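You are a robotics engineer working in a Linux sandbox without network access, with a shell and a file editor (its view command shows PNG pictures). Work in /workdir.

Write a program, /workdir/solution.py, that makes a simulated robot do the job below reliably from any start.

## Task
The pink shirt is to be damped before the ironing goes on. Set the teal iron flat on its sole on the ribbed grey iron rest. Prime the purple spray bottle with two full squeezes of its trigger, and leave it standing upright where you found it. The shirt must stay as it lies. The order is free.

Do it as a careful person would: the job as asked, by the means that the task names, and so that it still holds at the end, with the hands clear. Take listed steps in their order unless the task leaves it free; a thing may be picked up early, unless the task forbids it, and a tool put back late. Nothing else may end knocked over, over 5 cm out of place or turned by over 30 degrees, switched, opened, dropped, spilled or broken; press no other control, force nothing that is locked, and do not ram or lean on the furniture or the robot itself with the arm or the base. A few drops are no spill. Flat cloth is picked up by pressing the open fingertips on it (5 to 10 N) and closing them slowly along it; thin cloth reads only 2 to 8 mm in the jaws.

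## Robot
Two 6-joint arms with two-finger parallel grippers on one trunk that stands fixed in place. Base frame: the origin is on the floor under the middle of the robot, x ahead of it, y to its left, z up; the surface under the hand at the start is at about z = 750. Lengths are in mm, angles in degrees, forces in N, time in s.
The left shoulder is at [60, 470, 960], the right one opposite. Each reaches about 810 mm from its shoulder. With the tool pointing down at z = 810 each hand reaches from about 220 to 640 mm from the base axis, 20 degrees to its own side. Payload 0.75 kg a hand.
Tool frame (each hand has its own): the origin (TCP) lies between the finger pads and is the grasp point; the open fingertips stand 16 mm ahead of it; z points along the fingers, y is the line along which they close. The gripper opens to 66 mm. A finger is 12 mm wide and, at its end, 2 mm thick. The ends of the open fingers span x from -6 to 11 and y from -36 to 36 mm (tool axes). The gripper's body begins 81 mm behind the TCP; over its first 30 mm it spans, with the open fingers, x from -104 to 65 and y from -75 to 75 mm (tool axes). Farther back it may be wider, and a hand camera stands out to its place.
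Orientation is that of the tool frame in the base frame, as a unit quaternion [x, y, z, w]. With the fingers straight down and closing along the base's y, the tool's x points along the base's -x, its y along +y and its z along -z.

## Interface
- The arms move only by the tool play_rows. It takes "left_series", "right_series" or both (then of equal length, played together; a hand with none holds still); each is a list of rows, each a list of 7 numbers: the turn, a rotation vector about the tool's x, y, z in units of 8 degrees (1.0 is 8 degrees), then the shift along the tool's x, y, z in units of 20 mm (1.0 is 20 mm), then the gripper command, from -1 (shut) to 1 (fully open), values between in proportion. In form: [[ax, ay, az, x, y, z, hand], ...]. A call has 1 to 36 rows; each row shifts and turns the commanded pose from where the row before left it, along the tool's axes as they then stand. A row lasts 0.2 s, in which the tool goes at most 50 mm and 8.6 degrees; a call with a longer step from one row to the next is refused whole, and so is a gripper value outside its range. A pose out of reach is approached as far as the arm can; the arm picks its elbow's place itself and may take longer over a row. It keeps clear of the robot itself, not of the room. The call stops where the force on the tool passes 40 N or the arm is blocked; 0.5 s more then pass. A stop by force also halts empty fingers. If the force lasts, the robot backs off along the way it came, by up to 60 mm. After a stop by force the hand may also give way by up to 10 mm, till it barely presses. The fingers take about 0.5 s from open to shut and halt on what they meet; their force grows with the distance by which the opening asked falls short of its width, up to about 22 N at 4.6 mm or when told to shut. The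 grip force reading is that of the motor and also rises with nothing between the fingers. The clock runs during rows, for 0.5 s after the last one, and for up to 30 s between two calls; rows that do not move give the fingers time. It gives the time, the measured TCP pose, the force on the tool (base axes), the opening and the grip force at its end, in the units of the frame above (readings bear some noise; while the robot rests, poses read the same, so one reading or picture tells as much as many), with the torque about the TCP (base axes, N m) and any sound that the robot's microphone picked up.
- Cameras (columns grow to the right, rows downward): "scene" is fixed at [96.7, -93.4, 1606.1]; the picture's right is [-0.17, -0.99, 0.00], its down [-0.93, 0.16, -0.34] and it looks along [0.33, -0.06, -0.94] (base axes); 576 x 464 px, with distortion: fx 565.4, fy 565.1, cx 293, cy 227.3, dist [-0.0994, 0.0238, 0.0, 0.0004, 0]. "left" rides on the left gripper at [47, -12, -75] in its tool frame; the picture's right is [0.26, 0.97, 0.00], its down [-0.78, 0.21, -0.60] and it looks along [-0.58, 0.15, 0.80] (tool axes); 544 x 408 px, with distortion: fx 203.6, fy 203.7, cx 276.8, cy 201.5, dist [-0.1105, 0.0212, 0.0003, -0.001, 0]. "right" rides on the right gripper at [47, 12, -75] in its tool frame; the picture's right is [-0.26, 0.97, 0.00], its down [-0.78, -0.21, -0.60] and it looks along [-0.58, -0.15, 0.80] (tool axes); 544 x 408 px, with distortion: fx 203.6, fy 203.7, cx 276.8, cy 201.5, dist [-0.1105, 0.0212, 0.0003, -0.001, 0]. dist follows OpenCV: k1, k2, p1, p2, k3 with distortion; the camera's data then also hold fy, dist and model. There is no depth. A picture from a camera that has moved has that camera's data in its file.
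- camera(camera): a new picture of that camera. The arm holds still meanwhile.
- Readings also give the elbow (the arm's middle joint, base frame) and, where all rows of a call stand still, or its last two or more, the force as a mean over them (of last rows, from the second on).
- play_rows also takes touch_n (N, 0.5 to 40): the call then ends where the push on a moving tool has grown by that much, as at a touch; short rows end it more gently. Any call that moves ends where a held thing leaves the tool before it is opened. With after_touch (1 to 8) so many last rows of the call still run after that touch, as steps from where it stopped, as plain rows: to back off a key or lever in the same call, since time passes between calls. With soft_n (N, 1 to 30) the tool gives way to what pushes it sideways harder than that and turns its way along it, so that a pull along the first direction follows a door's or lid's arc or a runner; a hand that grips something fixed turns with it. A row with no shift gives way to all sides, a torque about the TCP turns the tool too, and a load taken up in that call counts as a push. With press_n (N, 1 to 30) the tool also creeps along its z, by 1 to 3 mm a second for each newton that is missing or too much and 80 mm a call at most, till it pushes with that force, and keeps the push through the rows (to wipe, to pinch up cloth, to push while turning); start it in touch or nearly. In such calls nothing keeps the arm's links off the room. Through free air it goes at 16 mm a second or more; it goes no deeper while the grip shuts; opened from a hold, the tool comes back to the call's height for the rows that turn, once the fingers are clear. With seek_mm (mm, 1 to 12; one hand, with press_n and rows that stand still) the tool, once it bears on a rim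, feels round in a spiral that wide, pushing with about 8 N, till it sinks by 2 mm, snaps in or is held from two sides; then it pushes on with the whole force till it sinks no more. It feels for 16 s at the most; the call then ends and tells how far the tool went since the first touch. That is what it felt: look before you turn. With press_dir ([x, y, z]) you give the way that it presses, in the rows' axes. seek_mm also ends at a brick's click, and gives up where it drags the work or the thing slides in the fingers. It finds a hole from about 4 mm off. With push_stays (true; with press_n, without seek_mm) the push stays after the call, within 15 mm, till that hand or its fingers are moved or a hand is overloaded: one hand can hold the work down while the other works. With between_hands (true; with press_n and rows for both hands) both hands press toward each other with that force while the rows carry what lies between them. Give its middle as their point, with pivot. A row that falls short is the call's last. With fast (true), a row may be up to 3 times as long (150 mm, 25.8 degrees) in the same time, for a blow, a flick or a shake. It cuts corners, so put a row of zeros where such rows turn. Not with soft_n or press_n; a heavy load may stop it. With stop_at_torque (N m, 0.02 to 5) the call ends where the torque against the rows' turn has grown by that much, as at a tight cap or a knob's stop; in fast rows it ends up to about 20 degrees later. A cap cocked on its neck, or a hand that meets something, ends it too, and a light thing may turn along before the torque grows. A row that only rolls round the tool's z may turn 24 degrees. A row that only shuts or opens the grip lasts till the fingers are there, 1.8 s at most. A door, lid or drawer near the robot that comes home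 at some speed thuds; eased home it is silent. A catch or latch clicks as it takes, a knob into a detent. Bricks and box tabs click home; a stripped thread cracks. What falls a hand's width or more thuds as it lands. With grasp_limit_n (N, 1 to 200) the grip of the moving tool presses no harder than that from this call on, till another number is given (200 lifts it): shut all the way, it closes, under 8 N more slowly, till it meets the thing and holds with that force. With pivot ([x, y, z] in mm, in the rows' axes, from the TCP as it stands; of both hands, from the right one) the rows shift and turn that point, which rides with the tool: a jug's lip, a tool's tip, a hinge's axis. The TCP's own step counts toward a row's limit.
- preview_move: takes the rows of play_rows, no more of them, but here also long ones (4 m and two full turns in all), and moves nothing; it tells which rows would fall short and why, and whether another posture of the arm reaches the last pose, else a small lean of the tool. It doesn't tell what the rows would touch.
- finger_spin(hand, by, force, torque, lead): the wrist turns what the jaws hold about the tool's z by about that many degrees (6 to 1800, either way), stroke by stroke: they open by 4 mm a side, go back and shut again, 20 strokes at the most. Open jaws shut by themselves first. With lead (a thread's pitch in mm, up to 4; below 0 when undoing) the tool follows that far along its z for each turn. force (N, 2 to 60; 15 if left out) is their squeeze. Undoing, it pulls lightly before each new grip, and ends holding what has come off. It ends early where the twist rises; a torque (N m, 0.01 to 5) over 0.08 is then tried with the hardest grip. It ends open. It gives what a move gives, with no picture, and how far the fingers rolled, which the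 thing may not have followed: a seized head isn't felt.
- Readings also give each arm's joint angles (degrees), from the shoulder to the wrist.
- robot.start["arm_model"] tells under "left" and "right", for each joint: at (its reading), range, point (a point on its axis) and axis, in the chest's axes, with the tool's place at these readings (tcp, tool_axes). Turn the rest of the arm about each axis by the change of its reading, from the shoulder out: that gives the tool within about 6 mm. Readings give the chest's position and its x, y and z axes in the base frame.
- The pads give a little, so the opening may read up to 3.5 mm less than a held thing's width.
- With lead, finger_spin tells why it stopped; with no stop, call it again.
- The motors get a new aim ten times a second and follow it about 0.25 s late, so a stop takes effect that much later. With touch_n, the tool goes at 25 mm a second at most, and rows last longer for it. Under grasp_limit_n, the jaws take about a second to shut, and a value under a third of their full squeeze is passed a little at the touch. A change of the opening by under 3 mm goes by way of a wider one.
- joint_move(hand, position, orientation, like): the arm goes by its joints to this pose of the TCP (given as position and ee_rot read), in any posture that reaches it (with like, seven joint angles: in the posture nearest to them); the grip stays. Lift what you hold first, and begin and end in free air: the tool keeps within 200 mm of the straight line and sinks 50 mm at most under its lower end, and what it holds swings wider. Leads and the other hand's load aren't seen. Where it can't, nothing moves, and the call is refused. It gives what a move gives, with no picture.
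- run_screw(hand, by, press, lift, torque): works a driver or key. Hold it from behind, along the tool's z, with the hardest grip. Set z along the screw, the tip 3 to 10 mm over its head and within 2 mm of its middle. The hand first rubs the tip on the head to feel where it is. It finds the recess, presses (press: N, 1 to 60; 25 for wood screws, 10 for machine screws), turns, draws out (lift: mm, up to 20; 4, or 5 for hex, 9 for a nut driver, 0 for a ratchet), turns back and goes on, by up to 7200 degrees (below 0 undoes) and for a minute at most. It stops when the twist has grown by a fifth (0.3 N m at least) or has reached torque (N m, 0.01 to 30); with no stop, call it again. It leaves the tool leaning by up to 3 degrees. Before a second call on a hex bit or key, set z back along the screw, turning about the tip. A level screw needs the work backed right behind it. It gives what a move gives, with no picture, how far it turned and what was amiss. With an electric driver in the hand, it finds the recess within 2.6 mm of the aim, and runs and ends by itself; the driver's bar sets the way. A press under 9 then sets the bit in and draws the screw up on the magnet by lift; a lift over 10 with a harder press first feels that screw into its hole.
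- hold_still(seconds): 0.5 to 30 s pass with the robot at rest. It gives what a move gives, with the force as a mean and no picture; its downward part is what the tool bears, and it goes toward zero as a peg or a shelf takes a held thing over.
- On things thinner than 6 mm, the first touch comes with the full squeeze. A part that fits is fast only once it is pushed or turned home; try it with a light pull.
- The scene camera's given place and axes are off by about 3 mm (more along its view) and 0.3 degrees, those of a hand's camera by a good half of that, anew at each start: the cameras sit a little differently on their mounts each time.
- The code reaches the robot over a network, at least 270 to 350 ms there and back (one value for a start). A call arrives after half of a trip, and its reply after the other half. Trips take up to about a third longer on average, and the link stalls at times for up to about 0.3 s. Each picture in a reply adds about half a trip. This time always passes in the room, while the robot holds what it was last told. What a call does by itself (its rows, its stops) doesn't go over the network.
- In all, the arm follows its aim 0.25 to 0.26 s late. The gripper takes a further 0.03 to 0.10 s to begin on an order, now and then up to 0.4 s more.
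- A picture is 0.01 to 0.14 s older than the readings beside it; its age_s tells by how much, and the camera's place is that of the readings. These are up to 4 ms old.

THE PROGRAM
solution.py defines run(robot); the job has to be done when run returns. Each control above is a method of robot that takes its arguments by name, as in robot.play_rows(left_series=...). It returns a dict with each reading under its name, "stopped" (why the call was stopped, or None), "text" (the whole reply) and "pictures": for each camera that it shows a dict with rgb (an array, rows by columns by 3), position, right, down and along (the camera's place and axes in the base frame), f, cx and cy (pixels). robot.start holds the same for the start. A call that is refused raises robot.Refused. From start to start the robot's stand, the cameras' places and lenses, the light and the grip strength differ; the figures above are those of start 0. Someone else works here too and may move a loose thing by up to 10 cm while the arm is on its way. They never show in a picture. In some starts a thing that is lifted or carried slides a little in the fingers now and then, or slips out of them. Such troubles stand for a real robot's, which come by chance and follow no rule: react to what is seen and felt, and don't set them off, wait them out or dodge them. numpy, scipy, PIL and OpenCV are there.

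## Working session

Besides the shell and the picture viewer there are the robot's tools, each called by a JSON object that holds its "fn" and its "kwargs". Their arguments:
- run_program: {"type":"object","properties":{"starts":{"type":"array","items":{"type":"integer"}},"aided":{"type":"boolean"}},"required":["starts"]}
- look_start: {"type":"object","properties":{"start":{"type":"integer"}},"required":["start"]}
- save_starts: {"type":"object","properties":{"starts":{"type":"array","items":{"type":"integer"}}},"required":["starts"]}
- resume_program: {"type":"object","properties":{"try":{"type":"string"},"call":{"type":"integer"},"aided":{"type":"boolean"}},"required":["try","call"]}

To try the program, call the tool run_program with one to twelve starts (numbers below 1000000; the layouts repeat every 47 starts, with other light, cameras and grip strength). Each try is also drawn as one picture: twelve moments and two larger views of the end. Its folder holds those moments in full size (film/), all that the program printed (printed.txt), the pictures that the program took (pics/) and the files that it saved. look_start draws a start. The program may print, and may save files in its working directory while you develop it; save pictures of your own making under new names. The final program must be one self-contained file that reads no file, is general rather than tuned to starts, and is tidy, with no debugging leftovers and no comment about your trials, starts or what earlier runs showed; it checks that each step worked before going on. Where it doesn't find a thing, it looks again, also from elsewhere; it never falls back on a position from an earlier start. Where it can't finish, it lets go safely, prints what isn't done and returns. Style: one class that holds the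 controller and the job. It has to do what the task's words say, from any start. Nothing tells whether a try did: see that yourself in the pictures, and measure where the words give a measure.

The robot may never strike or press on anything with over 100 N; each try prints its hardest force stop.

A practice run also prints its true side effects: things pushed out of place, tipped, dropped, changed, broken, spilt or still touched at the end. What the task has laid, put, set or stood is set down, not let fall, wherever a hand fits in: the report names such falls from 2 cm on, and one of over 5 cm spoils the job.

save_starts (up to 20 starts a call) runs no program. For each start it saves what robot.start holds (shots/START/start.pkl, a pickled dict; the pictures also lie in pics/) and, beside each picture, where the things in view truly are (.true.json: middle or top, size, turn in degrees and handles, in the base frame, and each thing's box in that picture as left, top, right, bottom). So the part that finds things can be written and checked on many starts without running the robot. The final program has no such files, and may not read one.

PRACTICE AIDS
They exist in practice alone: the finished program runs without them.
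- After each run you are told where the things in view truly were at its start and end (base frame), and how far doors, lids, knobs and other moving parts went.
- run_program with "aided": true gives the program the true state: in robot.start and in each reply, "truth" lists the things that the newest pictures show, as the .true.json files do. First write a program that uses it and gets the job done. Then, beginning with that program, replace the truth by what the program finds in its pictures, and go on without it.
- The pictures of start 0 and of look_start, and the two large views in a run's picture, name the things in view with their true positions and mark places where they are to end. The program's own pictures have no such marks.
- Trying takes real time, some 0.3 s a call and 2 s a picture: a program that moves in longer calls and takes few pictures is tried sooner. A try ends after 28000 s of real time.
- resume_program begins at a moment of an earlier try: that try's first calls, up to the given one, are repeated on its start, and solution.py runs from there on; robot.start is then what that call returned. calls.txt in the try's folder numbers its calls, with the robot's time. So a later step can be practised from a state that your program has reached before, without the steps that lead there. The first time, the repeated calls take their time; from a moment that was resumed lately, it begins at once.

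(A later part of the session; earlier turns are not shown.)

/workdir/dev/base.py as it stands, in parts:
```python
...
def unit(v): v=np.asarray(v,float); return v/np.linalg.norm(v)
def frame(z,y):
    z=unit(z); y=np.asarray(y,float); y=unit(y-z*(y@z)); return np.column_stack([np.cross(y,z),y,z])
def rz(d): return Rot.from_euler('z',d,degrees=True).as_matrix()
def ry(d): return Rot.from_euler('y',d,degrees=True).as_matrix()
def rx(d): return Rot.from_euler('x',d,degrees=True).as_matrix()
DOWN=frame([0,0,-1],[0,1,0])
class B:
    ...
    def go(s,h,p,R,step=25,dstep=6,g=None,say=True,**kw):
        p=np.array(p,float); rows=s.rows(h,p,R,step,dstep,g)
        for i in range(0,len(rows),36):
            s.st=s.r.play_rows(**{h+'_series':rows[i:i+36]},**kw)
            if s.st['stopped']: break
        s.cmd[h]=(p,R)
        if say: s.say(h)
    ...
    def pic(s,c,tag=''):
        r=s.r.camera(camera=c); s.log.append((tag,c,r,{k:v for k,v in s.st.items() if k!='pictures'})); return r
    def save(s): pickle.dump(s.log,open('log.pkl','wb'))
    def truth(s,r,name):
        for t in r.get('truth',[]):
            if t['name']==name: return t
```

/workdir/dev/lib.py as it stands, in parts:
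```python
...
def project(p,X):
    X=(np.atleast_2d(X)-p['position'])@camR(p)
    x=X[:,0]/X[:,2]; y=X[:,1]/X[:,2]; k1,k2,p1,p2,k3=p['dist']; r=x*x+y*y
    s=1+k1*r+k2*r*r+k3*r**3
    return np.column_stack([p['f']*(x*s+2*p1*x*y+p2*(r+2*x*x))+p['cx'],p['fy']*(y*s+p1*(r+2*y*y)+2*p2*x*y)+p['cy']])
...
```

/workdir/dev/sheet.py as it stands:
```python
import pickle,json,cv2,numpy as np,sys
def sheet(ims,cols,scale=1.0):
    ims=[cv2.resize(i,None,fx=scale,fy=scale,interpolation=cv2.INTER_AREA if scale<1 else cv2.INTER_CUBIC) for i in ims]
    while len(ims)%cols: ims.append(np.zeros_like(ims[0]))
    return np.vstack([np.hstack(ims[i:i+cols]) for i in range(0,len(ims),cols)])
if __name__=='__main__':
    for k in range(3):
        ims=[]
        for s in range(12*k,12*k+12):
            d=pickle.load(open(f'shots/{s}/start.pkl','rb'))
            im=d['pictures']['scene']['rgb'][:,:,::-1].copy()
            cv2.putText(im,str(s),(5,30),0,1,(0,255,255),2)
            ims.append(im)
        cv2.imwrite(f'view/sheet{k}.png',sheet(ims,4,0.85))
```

View /workdir/runs/003_start4/film.png

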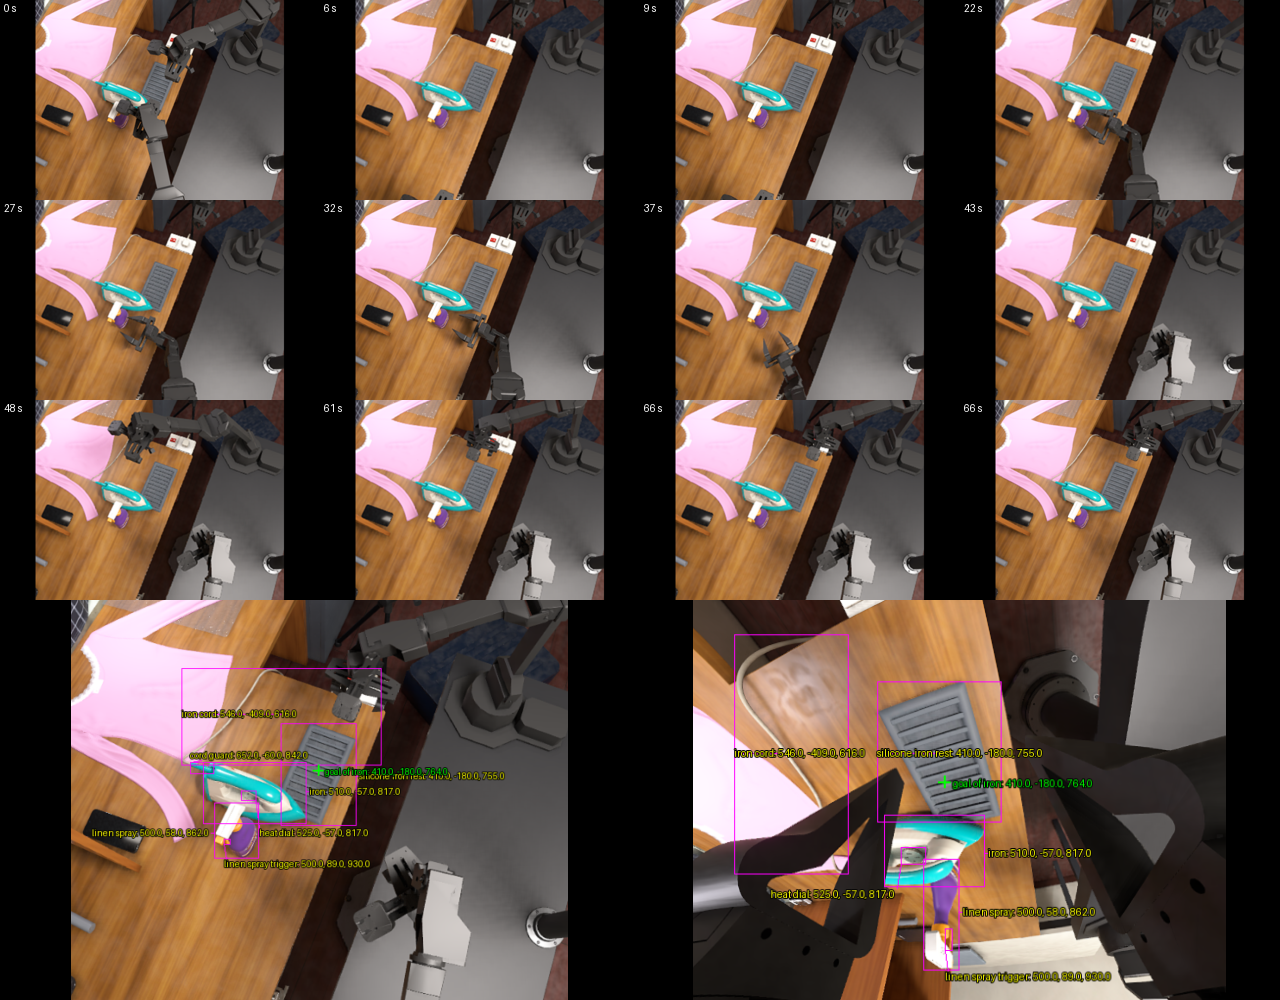

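```bash
cd /workdir; cat > dev/showlog.py <<'E'
import sys; sys.path.insert(0,'dev')
from lib import *
from sheet import sheet
L=pickle.load(open(sys.argv[1]+'/log.pkl','rb'))
cam=sys.argv[2]; sel=sys.argv[3] if len(sys.argv)>3 else ':'
cols=int(sys.argv[4]) if len(sys.argv)>4 else 3; sc=float(sys.argv[5]) if len(sys.argv)>5 else 1
ims=[]
for i,(tag,c,r,st) in enumerate(L):
    if c!=cam: continue
    im=r['pictures'][c]['rgb'][:,:,::-1].copy()
    cv2.putText(im,f'{i} {tag}',(5,20),0,.6,(0,255,0),2); ims.append(im)
ims=eval(f'ims[{sel}]')
cv2.imwrite('view/log.png',sheet(ims,cols,sc))
E
python3 dev/showlog.py runs/003_start4 left :9 3 1.1
```

```text
(no output)
```

View /workdir/view/log.png

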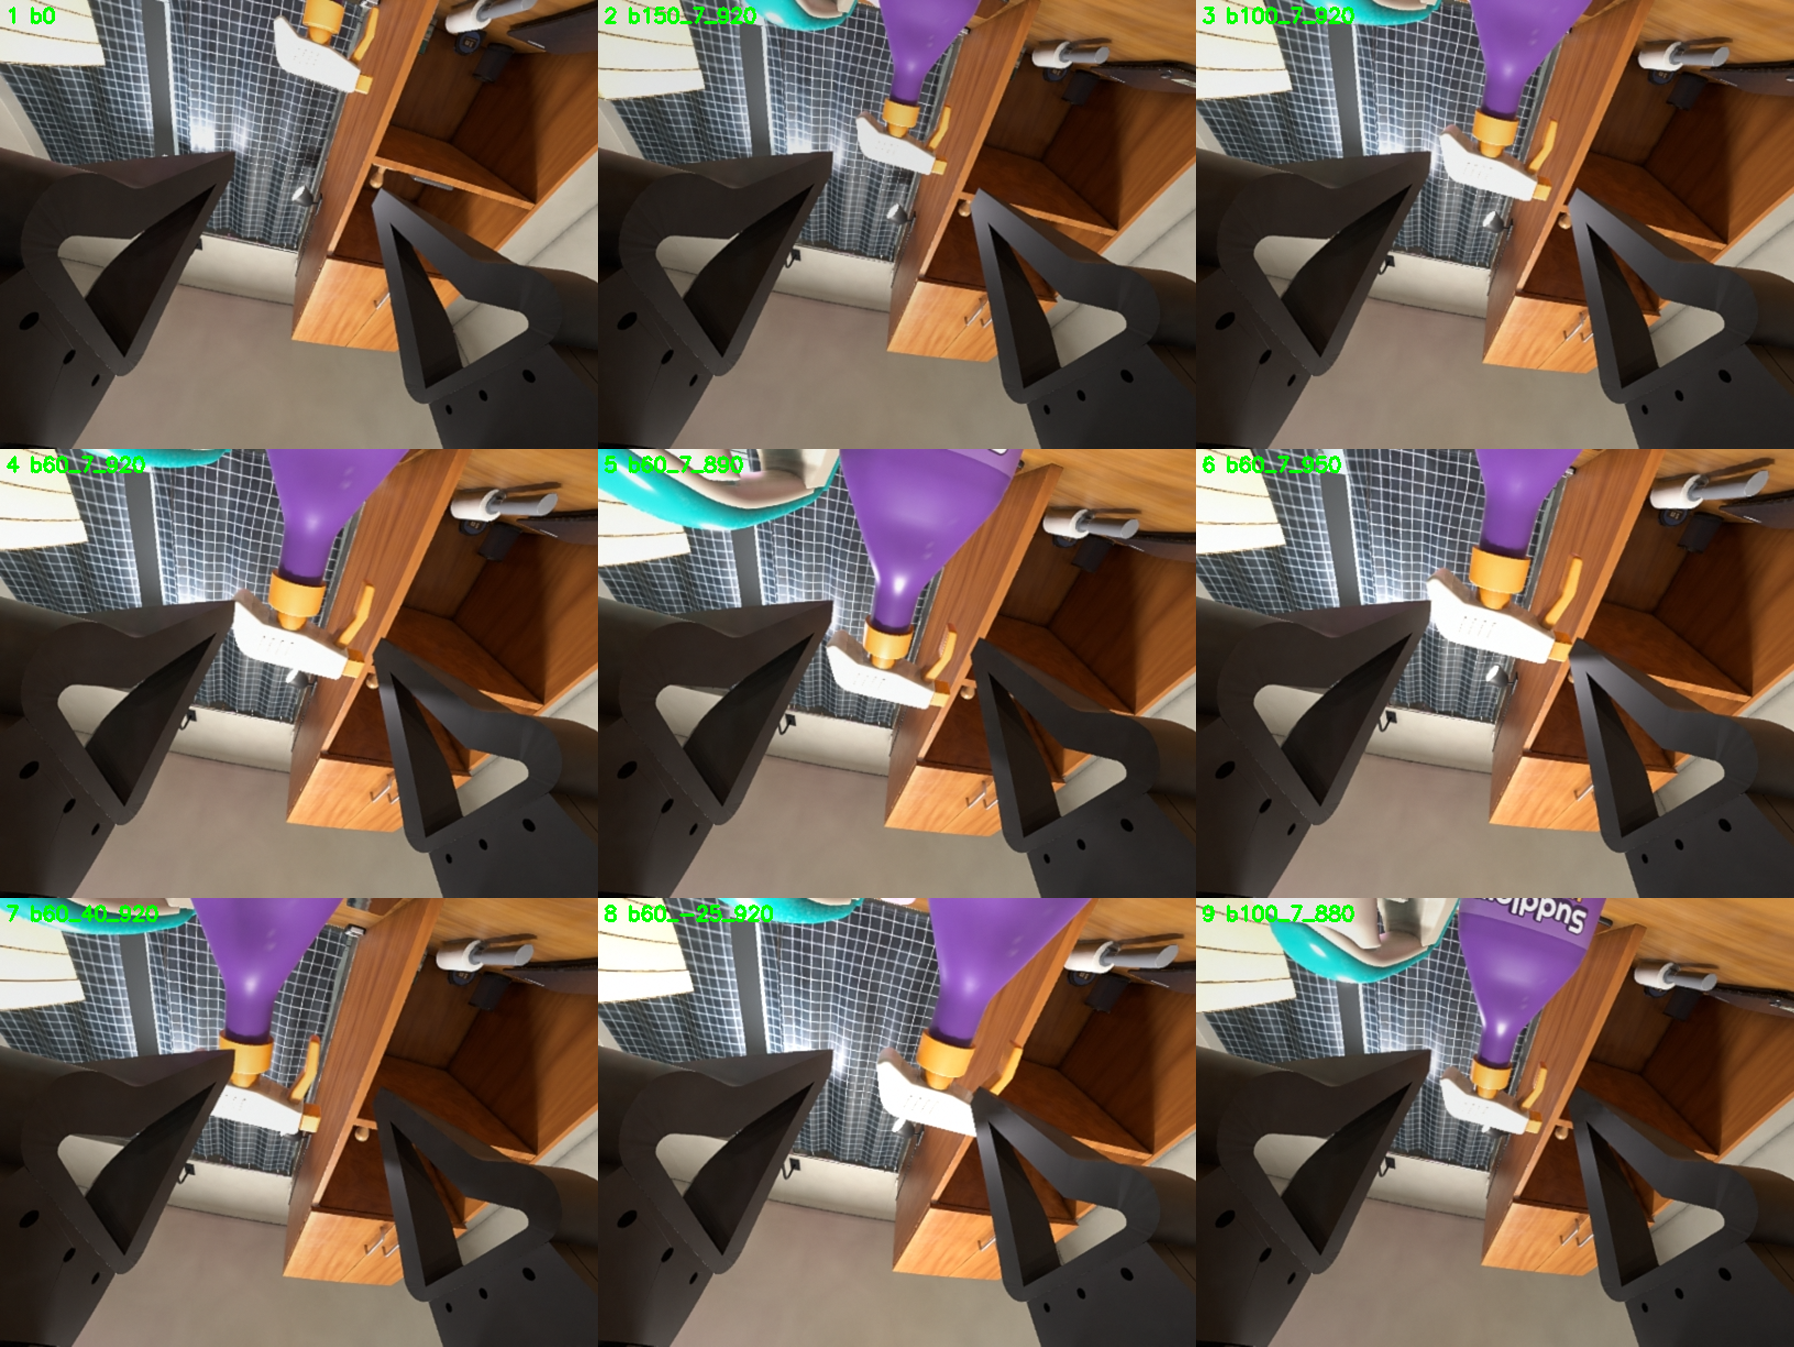

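```bash
cd /workdir; cat >> dev/base.py <<'E'
def fk(m,q):
    R=np.eye(3); t=np.zeros(3); pts=[]
    for i in range(7):
        a=np.array(m['axis'][i]); p=np.array(m['point'][i]); pts.append(R@p+t)
        if not a.any(): continue
        Ri=Rot.from_rotvec(unit(a)*np.radians(q[i]-m['at'][i])).as_matrix()
        t=t+R@(p-Ri@p); R=R@Ri
    return R@np.array(m['tcp'])+t+[0,0,960], R@np.array(m['tool_axes']).T, np.array(pts)+[0,0,960]
def ik(m,p,R,q0):
    from scipy.optimize import least_squares
    idx=[0,1,3,4,5,6]; lo=np.array(m['range'])[idx,0]; hi=np.array(m['range'])[idx,1]
    def f(x):
        q=np.zeros(7); q[idx]=x; a,b,_=fk(m,q)
        return np.r_[a-p,200*Rot.from_matrix(R.T@b).as_rotvec()]
    r=least_squares(f,np.clip(np.array(q0,float)[idx],lo+1e-3,hi-1e-3),bounds=(lo,hi),max_nfev=40)
    q=np.zeros(7); q[idx]=r.x
    return q,np.linalg.norm(r.fun)
def path_ok(m,q,p0,R0,p,R):
    w=Rot.from_matrix(R0.T@R).as_rotvec()
    for u in np.linspace(0,1,9)[1:]:
        q,e=ik(m,p0+(p-p0)*u,R0@Rot.from_rotvec(w*u).as_matrix(),q)
        if e>.5 or q[3]<20: return None
    return q
E
cat > dev/e2.py <<'E'
def lookpose(h,target,az,el,dist,spin=0):
    """camera at azimuth az, elevation el from target; fingers nearer the vertical or not by spin"""
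    d=-np.array([np.cos(np.radians(el))*np.cos(np.radians(az)),np.cos(np.radians(el))*np.sin(np.radians(az)),np.sin(np.radians(el))])
    y=np.cross([0,0,1],d)
    R=frame(d,y)@rz(spin)@ry(8)
    cam=np.array(target)-d*dist
    return cam-R@[47,12 if h=='right' else -12,-75],R
def plan(I):
    P=[]
    c=I+[0,0,-10]
    for az,el,dist in ((240,65,300),(270,70,290),(270,50,270),(270,35,270),(270,22,260),(245,22,270),(245,40,270),(215,40,270),(200,50,290),(180,55,290),(180,70,290),(215,60,260),(290,45,270),(305,30,280),(305,45,300)):
        P.append(('right',f'i{az}_{el}',*lookpose('right',c,az,el,dist)))
    Hd=I+[33,-1,41]
    for roll,pitch,back in ((25,15,120),(25,15,70),(25,30,120),(25,30,70),(25,30,40),(30,45,70),(25,15,120)):
        R=rx(roll)@ry(-pitch)@DOWN
        P.append(('right',f'g{roll}_{pitch}_{back}',Hd-R[:,2]*back,R))
    rest=I*[1,1,0]+[-100,-123,760]
    for az,el,dist in ((270,70,250),(225,60,250),(180,70,250),(180,45,250)):
        P.append(('right',f'r{az}_{el}',*lookpose('right',rest,az,el,dist)))
    P.append(('right','park',np.array([300,-400,1080.]),DOWN))
    bot=I*[1,1,0]+[-10,107,890]
    for az,el,dist,spin in ((140,50,240,0),(170,40,220,0),(180,15,220,0),(180,-5,220,0),(150,0,220,0),(120,10,220,0),(90,10,240,0),(90,40,240,0),(90,60,240,0),(60,40,240,0)):
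        P.append(('left',f'b{az}_{el}',*lookpose('left',bot,az,el,dist,spin)))
    P.append(('left','park',np.array([300,380,1080.]),DOWN))
    return P
def run(robot):
    b=B(robot); M=robot.start['arm_model']
    I=np.array(b.truth(robot.start,'iron')['centre'])
    b.go('left',[300,380,1080],DOWN); b.go('right',[300,-400,1080],DOWN); b.pic('scene','clear')
    for h,tag,p,R in plan(I):
        q=path_ok(M[h],b.st[h+'_joint angles'],*b.cmd[h],p,R)
        if q is None: print('skip',tag); continue
        b.go(h,p,R,step=40,dstep=8)
        if tag!='park': b.pic(h,tag)
    b.save()
E
cat dev/base.py dev/e2.py > solution.py; cat > dev/t2.py <<'E'
import sys; sys.path.insert(0,'.')
from solution import *
d=pickle.load(open('shots/6/start.pkl','rb')); M=d['arm_model']
st={h:(ik(M[h],np.array(p),DOWN,M[h]['at'])[0],np.array(p),DOWN) for h,p in (('left',[300,380,1080.]),('right',[300,-400,1080.]))}
for h,tag,p,R in plan(np.array([460,-107,817.])):
    q=path_ok(M[h],*st[h],p,R)
    print(tag,p,R[:,2],q)
    if q is not None: st[h]=(q,p,R)
E
python3 dev/t2.py
```

```text
i240_65 [ 440.4 -164.9 1020.9] [ 0.1  0.3 -1. ] [ 35.9  14.9   0.   79.4   7.3  70.3 -25.6]
i270_70 [ 472.  -144.6 1015.9] [ 0.   0.2 -1. ] [ 34.6  29.9   0.   56.2   9.8  87.2 -55.4]
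i270_50 [ 472.  -201.   975.1] [ 0.   0.5 -0.8] [ 21.6  19.    0.   86.4  32.7  65.6 -79.9]
i270_35 [ 472.  -241.3  945.1] [ 0.   0.7 -0.7] [  11.4   19.4    0.    98.8   53.3   63.3 -104.8]
i270_22 [ 472.  -259.6  907.6] [ 0.   0.9 -0.5] [   5.2   26.2    0.   104.4   69.1   67.3 -125. ]
i245_22 [ 402.5 -258.8  911.3] [ 0.4  0.8 -0.5] [  11.4    6.7    0.   136.3   99.    44.8 -136.7]
i245_40 [ 419.4 -222.4  956.3] [ 0.3  0.6 -0.7] [ 22.7   2.    0.  118.6  49.3  36.4 -77.2]
i215_40 [ 367.2 -186.6  956.3] [ 0.5  0.4 -0.7] [ 46.3  -5.2   0.  127.3 -24.9  18.1  32.2]
i200_50 [ 363.7 -154.8  990.5] [ 0.5  0.2 -0.8] [ 53.8   0.6   0.  108.7 -24.2  45.9  46.9]
i180_55 [ 369.6 -119.   999.1] [ 0.5 -0.  -0.9] [ 58.   12.    0.   90.3 -25.1  64.9  66.2]
i180_70 [ 422.4 -119.  1015.9] [ 0.2 -0.  -1. ] [47.6 23.8  0.  66.  -8.9 82.1 48.1]
i215_60 [ 419.1 -150.3  980.2] [ 0.3  0.2 -0.9] [42.9 11.2  0.  93.7 -3.7 53.4  9.5]
i290_45 [ 508.3 -204.6  966.3] [-0.2  0.6 -0.8] [ 17.3  33.9   0.   65.7  37.1  84.  -98. ]
i305_30 [ 558.4 -226.6  937.9] [-0.5  0.6 -0.6] None
i305_45 [ 544.1 -206.2  987.5] [-0.3  0.5 -0.8] None
g25_15_120 [ 461.9 -157.   963.1] [ 0.3  0.4 -0.9] [33.5 15.1  0.  93.6 16.1 45.7 28.1]
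g25_15_70 [ 474.9 -136.6  919.3] [ 0.3  0.4 -0.9] [34.7 22.   0.  91.9 16.9 40.4 27.6]
g25_30_120 [ 433.  -151.9  952.2] [ 0.5  0.4 -0.8] [ 41.9   8.1   0.  109.6  -8.5  24.4  55.1]
g25_30_70 [ 458.  -133.6  912.9] [ 0.5  0.4 -0.8] [ 41.4  16.9   0.  105.4  -9.5  19.9  56. ]
g25_30_40 [ 473.  -122.6  889.4] [ 0.5  0.4 -0.8] [ 41.2  22.2   0.  102.1 -10.1  17.8  56.5]
g30_45_70 [ 443.5 -132.7  900.9] [ 0.7  0.4 -0.6] [  47.7   16.7    0.   116.9 -102.9   17.   156. ]
g25_15_120 [ 461.9 -157.   963.1] [ 0.3  0.4 -0.9] [33.5 15.1  0.  93.6 16.1 45.7 28.1]
r270_70 [ 372.  -253.9  931.3] [ 0.   0.2 -1. ] [ 29.2   5.    0.  110.   12.1  59.6 -66.4]
r225_60 [ 330.8 -276.2  924.6] [ 0.3  0.3 -0.9] [ 32.9 -10.6   0.  132.    7.4  37.4 -17.2]
r180_70 [ 336.1 -242.   931.3] [ 0.2 -0.  -1. ] [ 44.2  -0.2   0.  116.6 -10.1  55.4  49.3]
r180_45 [ 265.9 -242.   905.2] [ 0.6 -0.  -0.8] [ 69.4  -7.4   0.  139.3 -51.2  46.3 105.4]
park [ 300. -400. 1080.] [ 0.  0. -1.] [ 16.3 -20.5   0.  107.1   0.   93.5  16.2]
b140_50 [ 400.5   57.2 1035.2] [ 0.4 -0.3 -0.8] [53.  14.6  0.  81.3 -8.6 53.1 16.2]
b170_40 [ 369.9   26.3 1007.1] [ 0.7 -0.1 -0.7] [ 67.   21.1   0.   81.  -40.7  59.2  72.6]
b180_15 [324.9  12.  960.9] [ 0.9 -0.  -0.4] [ 80.   30.7   0.   88.9 -73.9  70.6 114.8]
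b180_-5 [308.2  12.  913.8] [ 1.  -0.  -0.1] [ 83.9  43.3   0.   91.9 -92.2  83.6 135.1]
b150_0 [335.5  80.  926.1] [ 0.9 -0.5 -0.1] [  70.3   21.5    0.   129.8 -132.9   61.   159.2]
b120_10 [395.  119.3 949.7] [ 0.5 -0.8 -0.3] None
b90_10 [462.  150.5 953.2] [-0.  -1.  -0.3] None
b90_40 [ 462.    98.7 1020. ] [-0.  -0.7 -0.7] None
b90_60 [ 462.    48.3 1045.9] [-0.  -0.4 -0.9] [  40.8   41.6    0.    31.6 -163.5  -91.9  133.5]
b60_40 [ 509.8   79.5 1020. ] [-0.3 -0.6 -0.7] None
park [ 300.  380. 1080.] [ 0.  0. -1.] None
```

```bash
cd /workdir; sed -i 's/(30,45,70),//; s/((140,50,240,0),(170,40,220,0),(180,15,220,0),(180,-5,220,0),(150,0,220,0),(120,10,220,0),(90,10,240,0),(90,40,240,0),(90,60,240,0),(60,40,240,0))/((90,55,240,0),(110,50,240,0),(140,50,240,0),(170,40,220,0),(180,15,220,0),(180,-5,220,0),(150,0,220,0),(180,-5,160,0),(180,-20,220,0),(180,15,240,0),(160,50,260,0))/' dev/e2.py; cat dev/base.py dev/e2.py > solution.py; python3 dev/t2.py | tail -12
```

```text
b90_55 [ 462.    61.7 1041.1] [-0.  -0.5 -0.9] [ 38.3  33.5   0.   48.5  21.1  81.2 -51.9]
b110_50 [ 435.7   74.3 1035.2] [ 0.2 -0.5 -0.8] [ 41.1  18.4   0.   75.6  17.4  58.5 -34.4]
b140_50 [ 400.5   57.2 1035.2] [ 0.4 -0.3 -0.8] [53.  14.6  0.  81.3 -8.6 53.1 16.2]
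b170_40 [ 369.9   26.3 1007.1] [ 0.7 -0.1 -0.7] [ 67.   21.1   0.   81.  -40.7  59.2  72.6]
b180_15 [324.9  12.  960.9] [ 0.9 -0.  -0.4] [ 80.   30.7   0.   88.9 -73.9  70.6 114.8]
b180_-5 [308.2  12.  913.8] [ 1.  -0.  -0.1] [ 83.9  43.3   0.   91.9 -92.2  83.6 135.1]
b150_0 [335.5  80.  926.1] [ 0.9 -0.5 -0.1] [  70.3   21.5    0.   129.8 -132.9   61.   159.2]
b180_-5 [368.   12.  919.1] [ 1.  -0.  -0.1] [ 76.7  44.    0.   89.  -96.9  78.2 133.3]
b180_-20 [306.9  12.  876.3] [ 1.  -0.   0.2] [  83.6   56.4    0.    87.2 -102.2   95.8  143.6]
b180_15 [305.6  12.  966.1] [ 0.9 -0.  -0.4] [ 82.3  29.7   0.   89.5 -72.9  72.6 115. ]
b160_50 [ 371.9   41.2 1050.5] [ 0.5 -0.2 -0.8] [ 61.6  17.4   0.   74.2 -22.8  65.2  46.9]
park [ 300.  380. 1080.] [ 0.  0. -1.] [ 20.6 -19.3   0.  106.1   0.   93.3  20.5]
```

{"fn": "run_program", "kwargs": {"starts": [6], "aided": true}}

```text
start 6: the program ran to its end; ended at 90 s after 73 calls; force stops 0; side effects: none; picture: runs/004_start6/film.png
truly, at the start (base frame, mm): iron middle [460.0, -107.0, 817.0], turned 179.0 degrees; silicone iron rest middle [360.0, -230.0, 755.0], turned -90.0 degrees; linen spray trigger middle [450.0, 39.0, 930.0], turned to -0.0 degrees (shut 0.0, open 20.0); linen spray middle [450.0, 8.0, 862.0], turned -90.0 degrees; heat dial middle [475.0, -107.0, 817.0], turned to 0.0 degrees (shut 0.0, open 270.0); cord guard middle [602.0, -110.0, 842.0], turned to -10.0 degrees (shut -10.0, open 100.0); iron plug middle [310.0, -520.0, 755.0], turned 0.0 degrees; socket switch middle [382.0, -513.0, 752.0], turned to 12.0 degrees (shut -12.0, open 12.0)
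truly, at the end (base frame, mm): iron middle [460.0, -107.0, 817.0], turned 179.0 degrees; silicone iron rest middle [360.0, -230.0, 755.0], turned -90.0 degrees; linen spray trigger middle [450.0, 39.0, 930.0], turned to -0.0 degrees (shut 0.0, open 20.0); iron plug middle [310.0, -520.0, 755.0], turned 0.0 degrees; socket switch middle [382.0, -513.0, 752.0], turned to 12.0 degrees (shut -12.0, open 12.0); ink pad middle [750.0, 340.0, 1118.0], turned -90.0 degrees; rubber stamp middle [720.0, 220.0, 1149.0], turned -90.0 degrees; heat dial middle [475.0, -107.0, 817.0], turned to 0.0 degrees (shut 0.0, open 270.0)
truly, parts that move: linen spray trigger turns from 0 (shut) to 20 (open) degrees: -0 at the start, -0 to -0 on the way, -0 at the end; heat dial turns from 0 (shut) to 270 (open) degrees: 0 at the start, 0 to 0 on the way, 0 at the end; cord guard turns from -10 (shut) to 100 (open) degrees: -10 at the start, -10 to -10 on the way, -10 at the end; socket switch turns from -12 (shut) to 12 (open) degrees: 12 at the start, 12 to 12 on the way, 12 at the end
 w 65.9 0.0 q [69.2, -6.5, 0.0, 138.9, -51.6, 46.2, 106.0] None []
 right t 61.5 cmd [ 300. -400. 1080.] err [-2.4  1.3 -1.6] rot [ 0.2 -1.  -0.1] F [-7.8, -2.0, -7.8] M [-0.03, -0.29, -0.02] w 65.9 0.1 q [16.7, -21.5, 0.0, 108.2, 0.1, 92.3, 16.7] None []
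 left t 64.7 cmd [ 462.    61.7 1041.1] err [-1.5  4.9  2.9] rot [ 0.1 -0.1  0.6] F [-18.9, 14.6, -10.1] M [-0.1, -0.27, 0.14] w 65.8 0.0 q [38.1, 32.2, 0.0, 50.2, 20.9, 80.7, -51.7] None []
 left t 66.7 cmd [ 435.7   74.3 1035.2] err [  1.4   0.5 -10.6] rot [ 0.6  1.1 -0.4] F [16.8, -13.6, 4.4] M [0.08, 0.25, -0.11] w 65.8 0.1 q [40.8, 19.6, 0.0, 75.6, 18.1, 58.8, -35.3] None []
 left t 68.8 cmd [ 400.5   57.2 1035.2] err [ 1.7 -1.9 -9.5] rot [ 0.2  0.8 -0.2] F [12.8, -16.6, 2.6] M [-0.26, -0.11, -0.05] w 65.8 0.0 q [52.7, 15.6, 0.0, 81.4, -7.8, 52.5, 15.6] None []
 left t 71.0 cmd [ 369.9   26.3 1007.1] err [-0.9  3.   3.3] rot [-0.4  0.1 -0.6] F [-6.1, 17.1, -3.9] M [-0.31, 0.07, -0.19] w 65.8 0.1 q [66.8, 20.0, 0.0, 82.0, -40.3, 58.7, 72.1] None []
 left t 73.1 cmd [324.9  12.  960.9] err [0.9 0.1 7.5] rot [-0.7  0.4 -0. ] F [0.5, -0.3, 3.6] M [-0.14, 0.28, -0.21] w 65.8 0.1 q [79.8, 29.7, 0.0, 88.8, -73.4, 70.2, 114.1] None []
 left t 75.1 cmd [308.2  12.  913.8] err [ 3. -1.  8.] rot [-0.8  0.3  0. ] F [0.9, -1.3, 5.0] M [0.01, 0.34, -0.17] w 65.8 0.1 q [83.6, 42.4, 0.0, 91.7, -92.1, 83.1, 134.8] None []
 left t 77.5 cmd [335.5  80.  926.1] err [ 0.1 -0.7 -4.5] rot [ 0.5 -0.1  0.2] F [2.6, -10.4, -11.1] M [-0.14, -0.3, 0.25] w 65.8 0.0 q [70.4, 22.4, 0.0, 129.5, -132.7, 61.3, 159.0] None []
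 left t 79.6 cmd [368.   12.  919.1] err [0.7 2.9 5.7] rot [-0.2 -0.  -0.6] F [-1.8, 14.5, 4.6] M [0.0, 0.19, -0.3] w 65.8 0.1 q [76.4, 42.6, 0.0, 90.5, -97.5, 77.6, 133.6] None []
 left t 81.4 cmd [306.9  12.  876.3] err [18.6  2.  17.5] rot [0.  4.1 0.4] F [-1.4, 15.7, 7.5] M [0.05, 0.41, -0.1] w 65.8 0.2 q [81.6, 51.8, 0.0, 88.9, -101.1, 91.0, 141.0] None []
 left t 83.8 cmd [305.6  12.  966.1] err [21.2  2.1 -2.1] rot [ 2.1  3.7 -0. ] F [-1.7, 1.3, -7.3] M [0.11, -0.19, 0.3] w 65.8 0.0 q [79.1, 29.8, 0.0, 87.5, -69.5, 70.0, 108.9] None []
 left t 86.3 cmd [ 371.9   41.2 1050.5] err [26.4  2.1 10.1] rot [-0.2  3.5  0.1] F [-11.2, 18.1, -9.3] M [-0.18, -0.19, -0.08] w 65.8 0.1 q [57.4, 21.0, 0.0, 65.7, -17.2, 69.9, 40.6] None []
 left t 89.5 cmd [ 300.  380. 1080.] err [34.6 -1.1  9.6] rot [-0.6  4.4  0.1] F [14.3, -5.2, 6.8] M [-0.01, -0.36, 0.05] w 65.8 0.1 q [17.1, -10.5, 0.0, 96.1, 1.9, 98.4, 17.3] None []
```

```bash
cd /workdir; python3 dev/showlog.py runs/004_start6 right 0:12 4 0.9; cp view/log.png view/log1.png;  python3 dev/showlog.py runs/004_start6 right 12: 4 0.9; cp view/log.png view/log2.png; python3 dev/showlog.py runs/004_start6 left : 4 0.9
```

```text
(no output)
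```

View /workdir/view/log1.png

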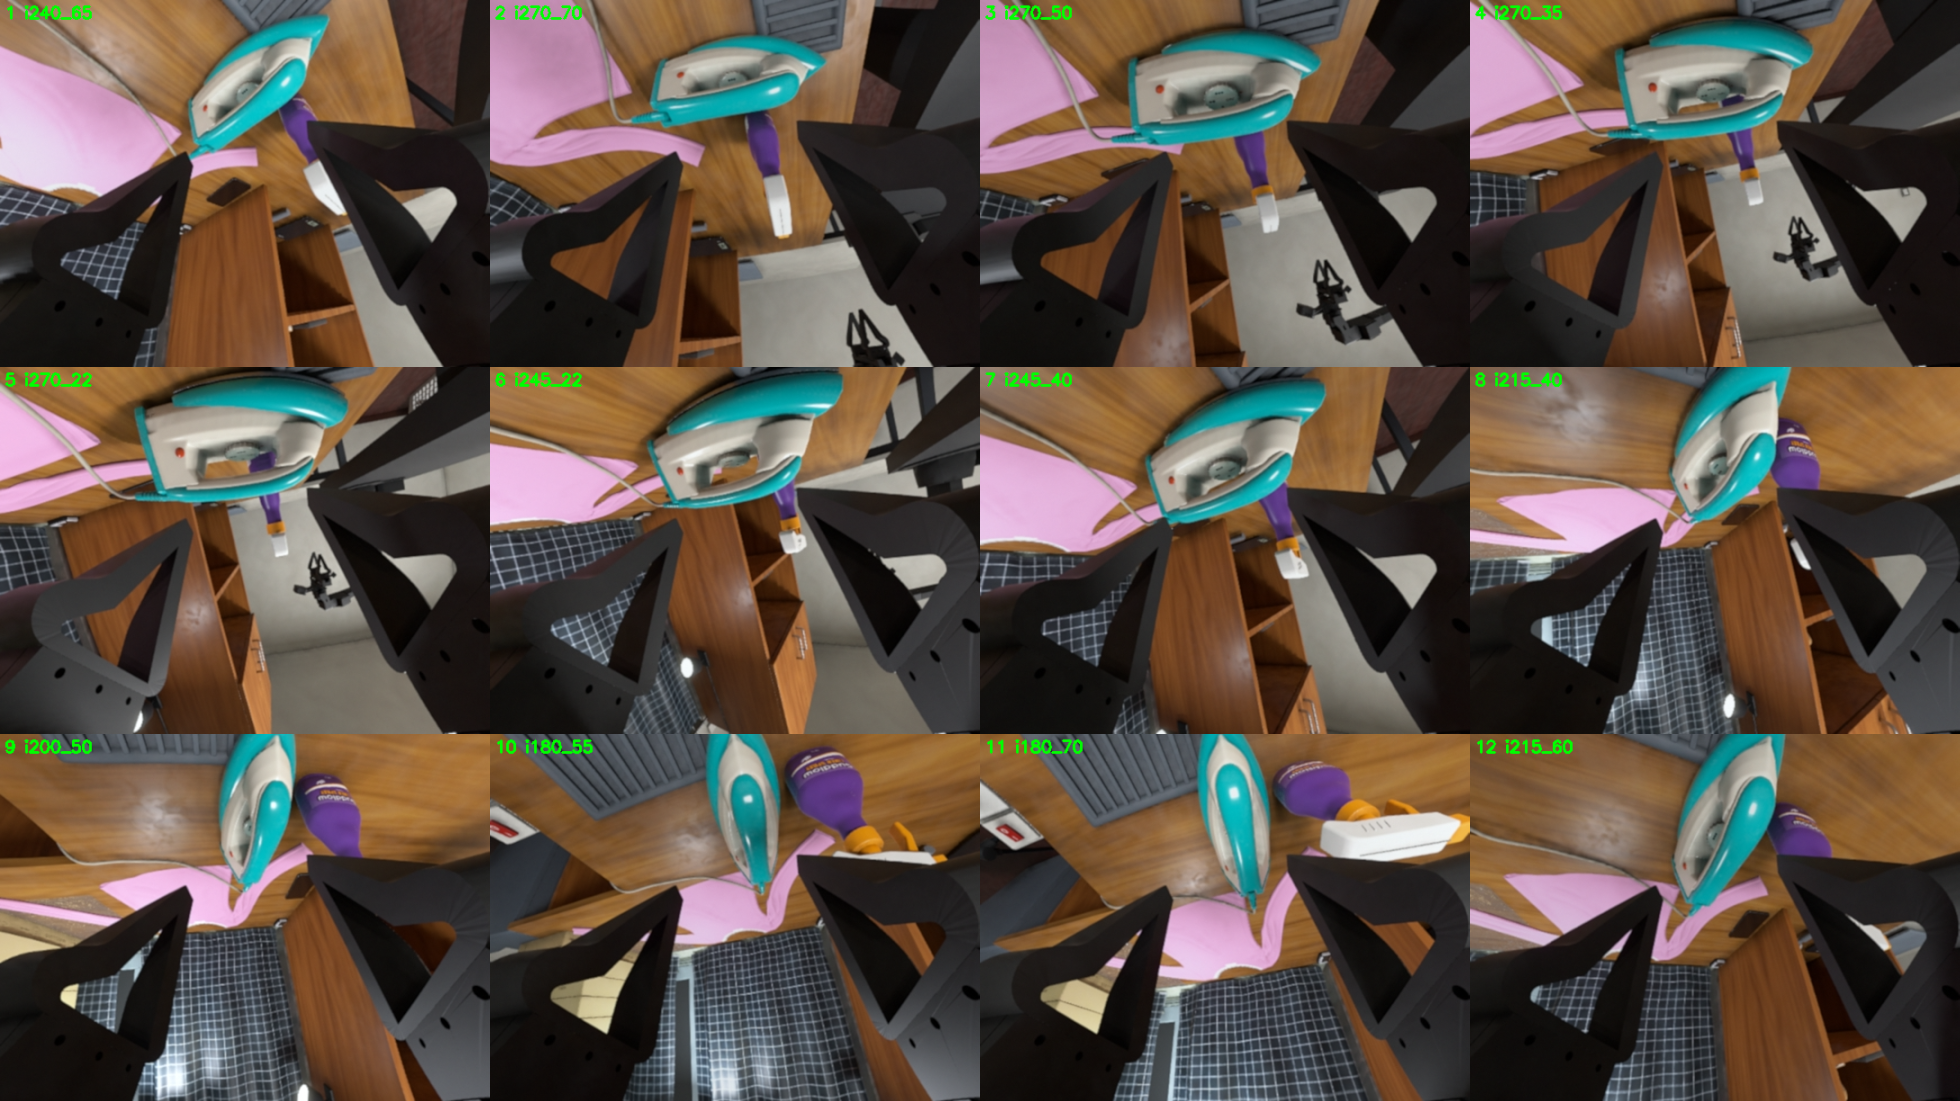

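View /workdir/view/log2.png

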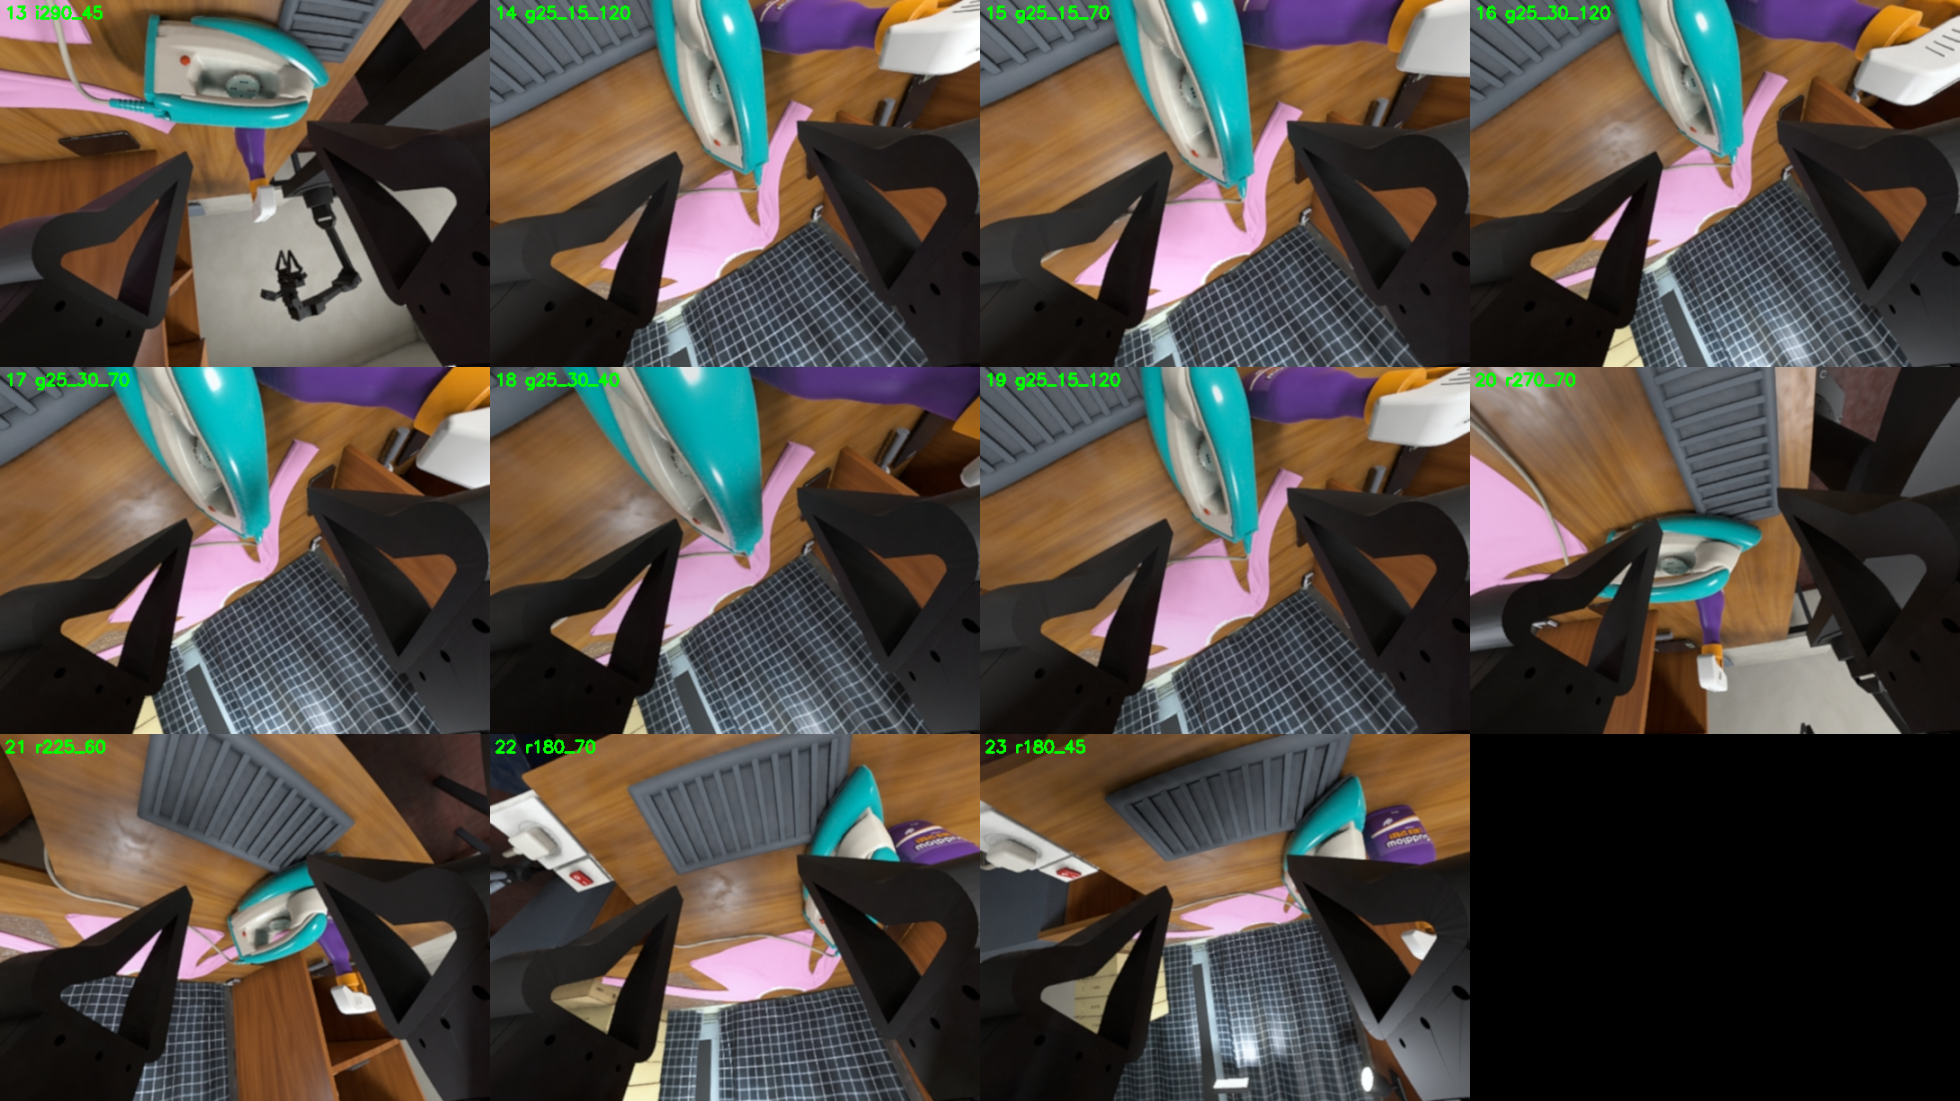

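View /workdir/view/log.png

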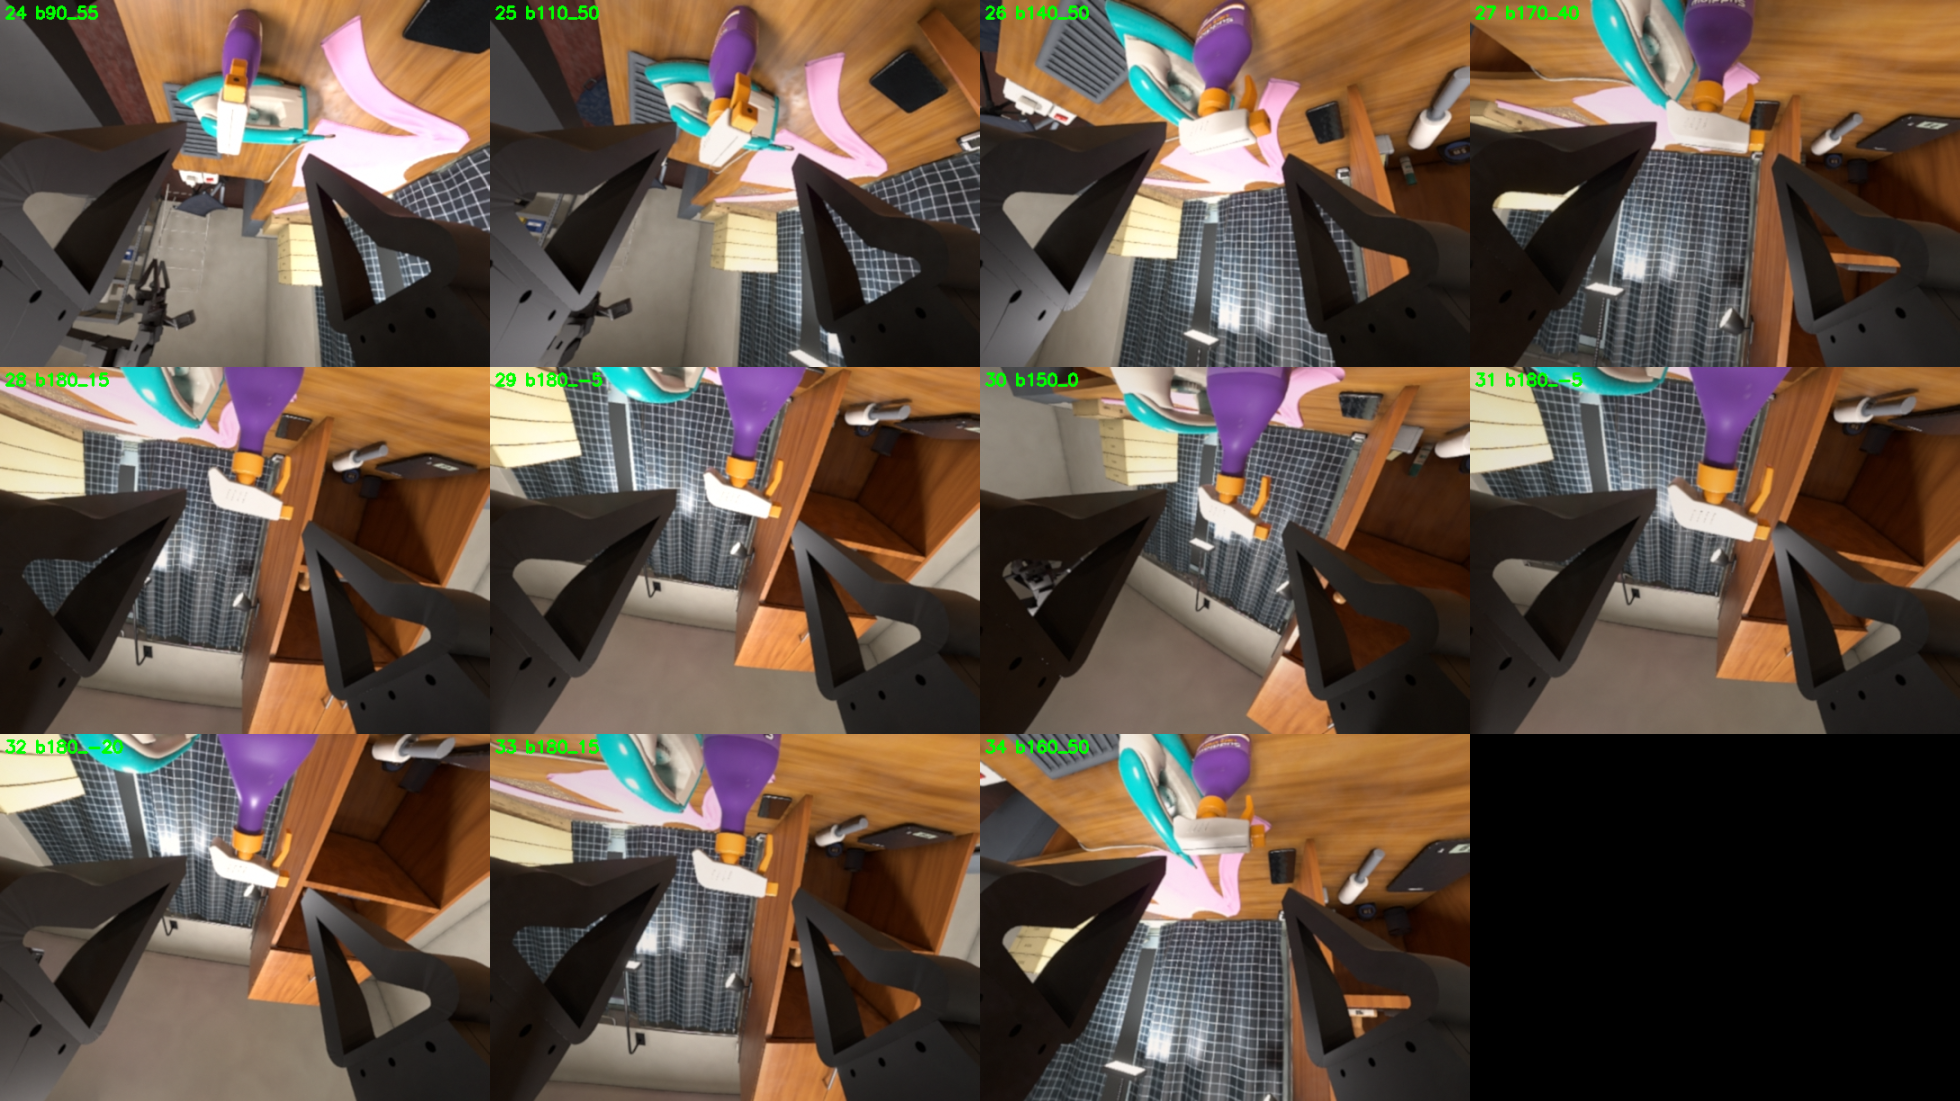

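```bash
cd /workdir; cat > dev/rect.py <<'E'
import sys; sys.path.insert(0,'dev')
from lib import *
from sheet import sheet
def rectify(p,o,u,v,ur,vr,s=4,grid=10):
    U,V=np.meshgrid(np.arange(ur[0],ur[1],1/s),np.arange(vr[1],vr[0],-1/s))
    X=np.array(o)+U[...,None]*np.array(u)+V[...,None]*np.array(v)
    uv=project(p,X.reshape(-1,3)).reshape(*U.shape,2).astype(np.float32)
    im=cv2.remap(p['rgb'][:,:,::-1],uv[...,0],uv[...,1],cv2.INTER_CUBIC)
    if grid:
        ov=im.copy()
        for a in range(int(np.ceil(ur[0]/grid))*grid,ur[1],grid):
            x=int((a-ur[0])*s); cv2.line(ov,(x,0),(x,im.shape[0]),(0,255,0),1)
            if a%(2*grid)==0: cv2.putText(im,str(a),(x+1,12),0,.4,(0,255,255),1); cv2.putText(ov,str(a),(x+1,12),0,.4,(0,255,255),1)
        for a in range(int(np.ceil(vr[0]/grid))*grid,vr[1],grid):
            y=int((vr[1]-a)*s); cv2.line(ov,(0,y),(im.shape[1],y),(0,255,0),1)
            if a%(2*grid)==0: cv2.putText(im,str(a),(1,y-1),0,.4,(0,255,255),1); cv2.putText(ov,str(a),(1,y-1),0,.4,(0,255,255),1)
        im=cv2.addWeighted(im,.72,ov,.28,0)
    return im
if __name__=='__main__':
    L=pickle.load(open('runs/003_start4/log.pkl','rb'))
    ims=[rectify(L[i][2]['pictures']['left'],[500,50,750],[0,1,0],[0,0,1],(-65,85),(90,250),4) for i in (2,4,6)]
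    cv2.imwrite('view/r.png',sheet(ims,3))
E
python3 dev/rect.py
```

```text
(no output)
```

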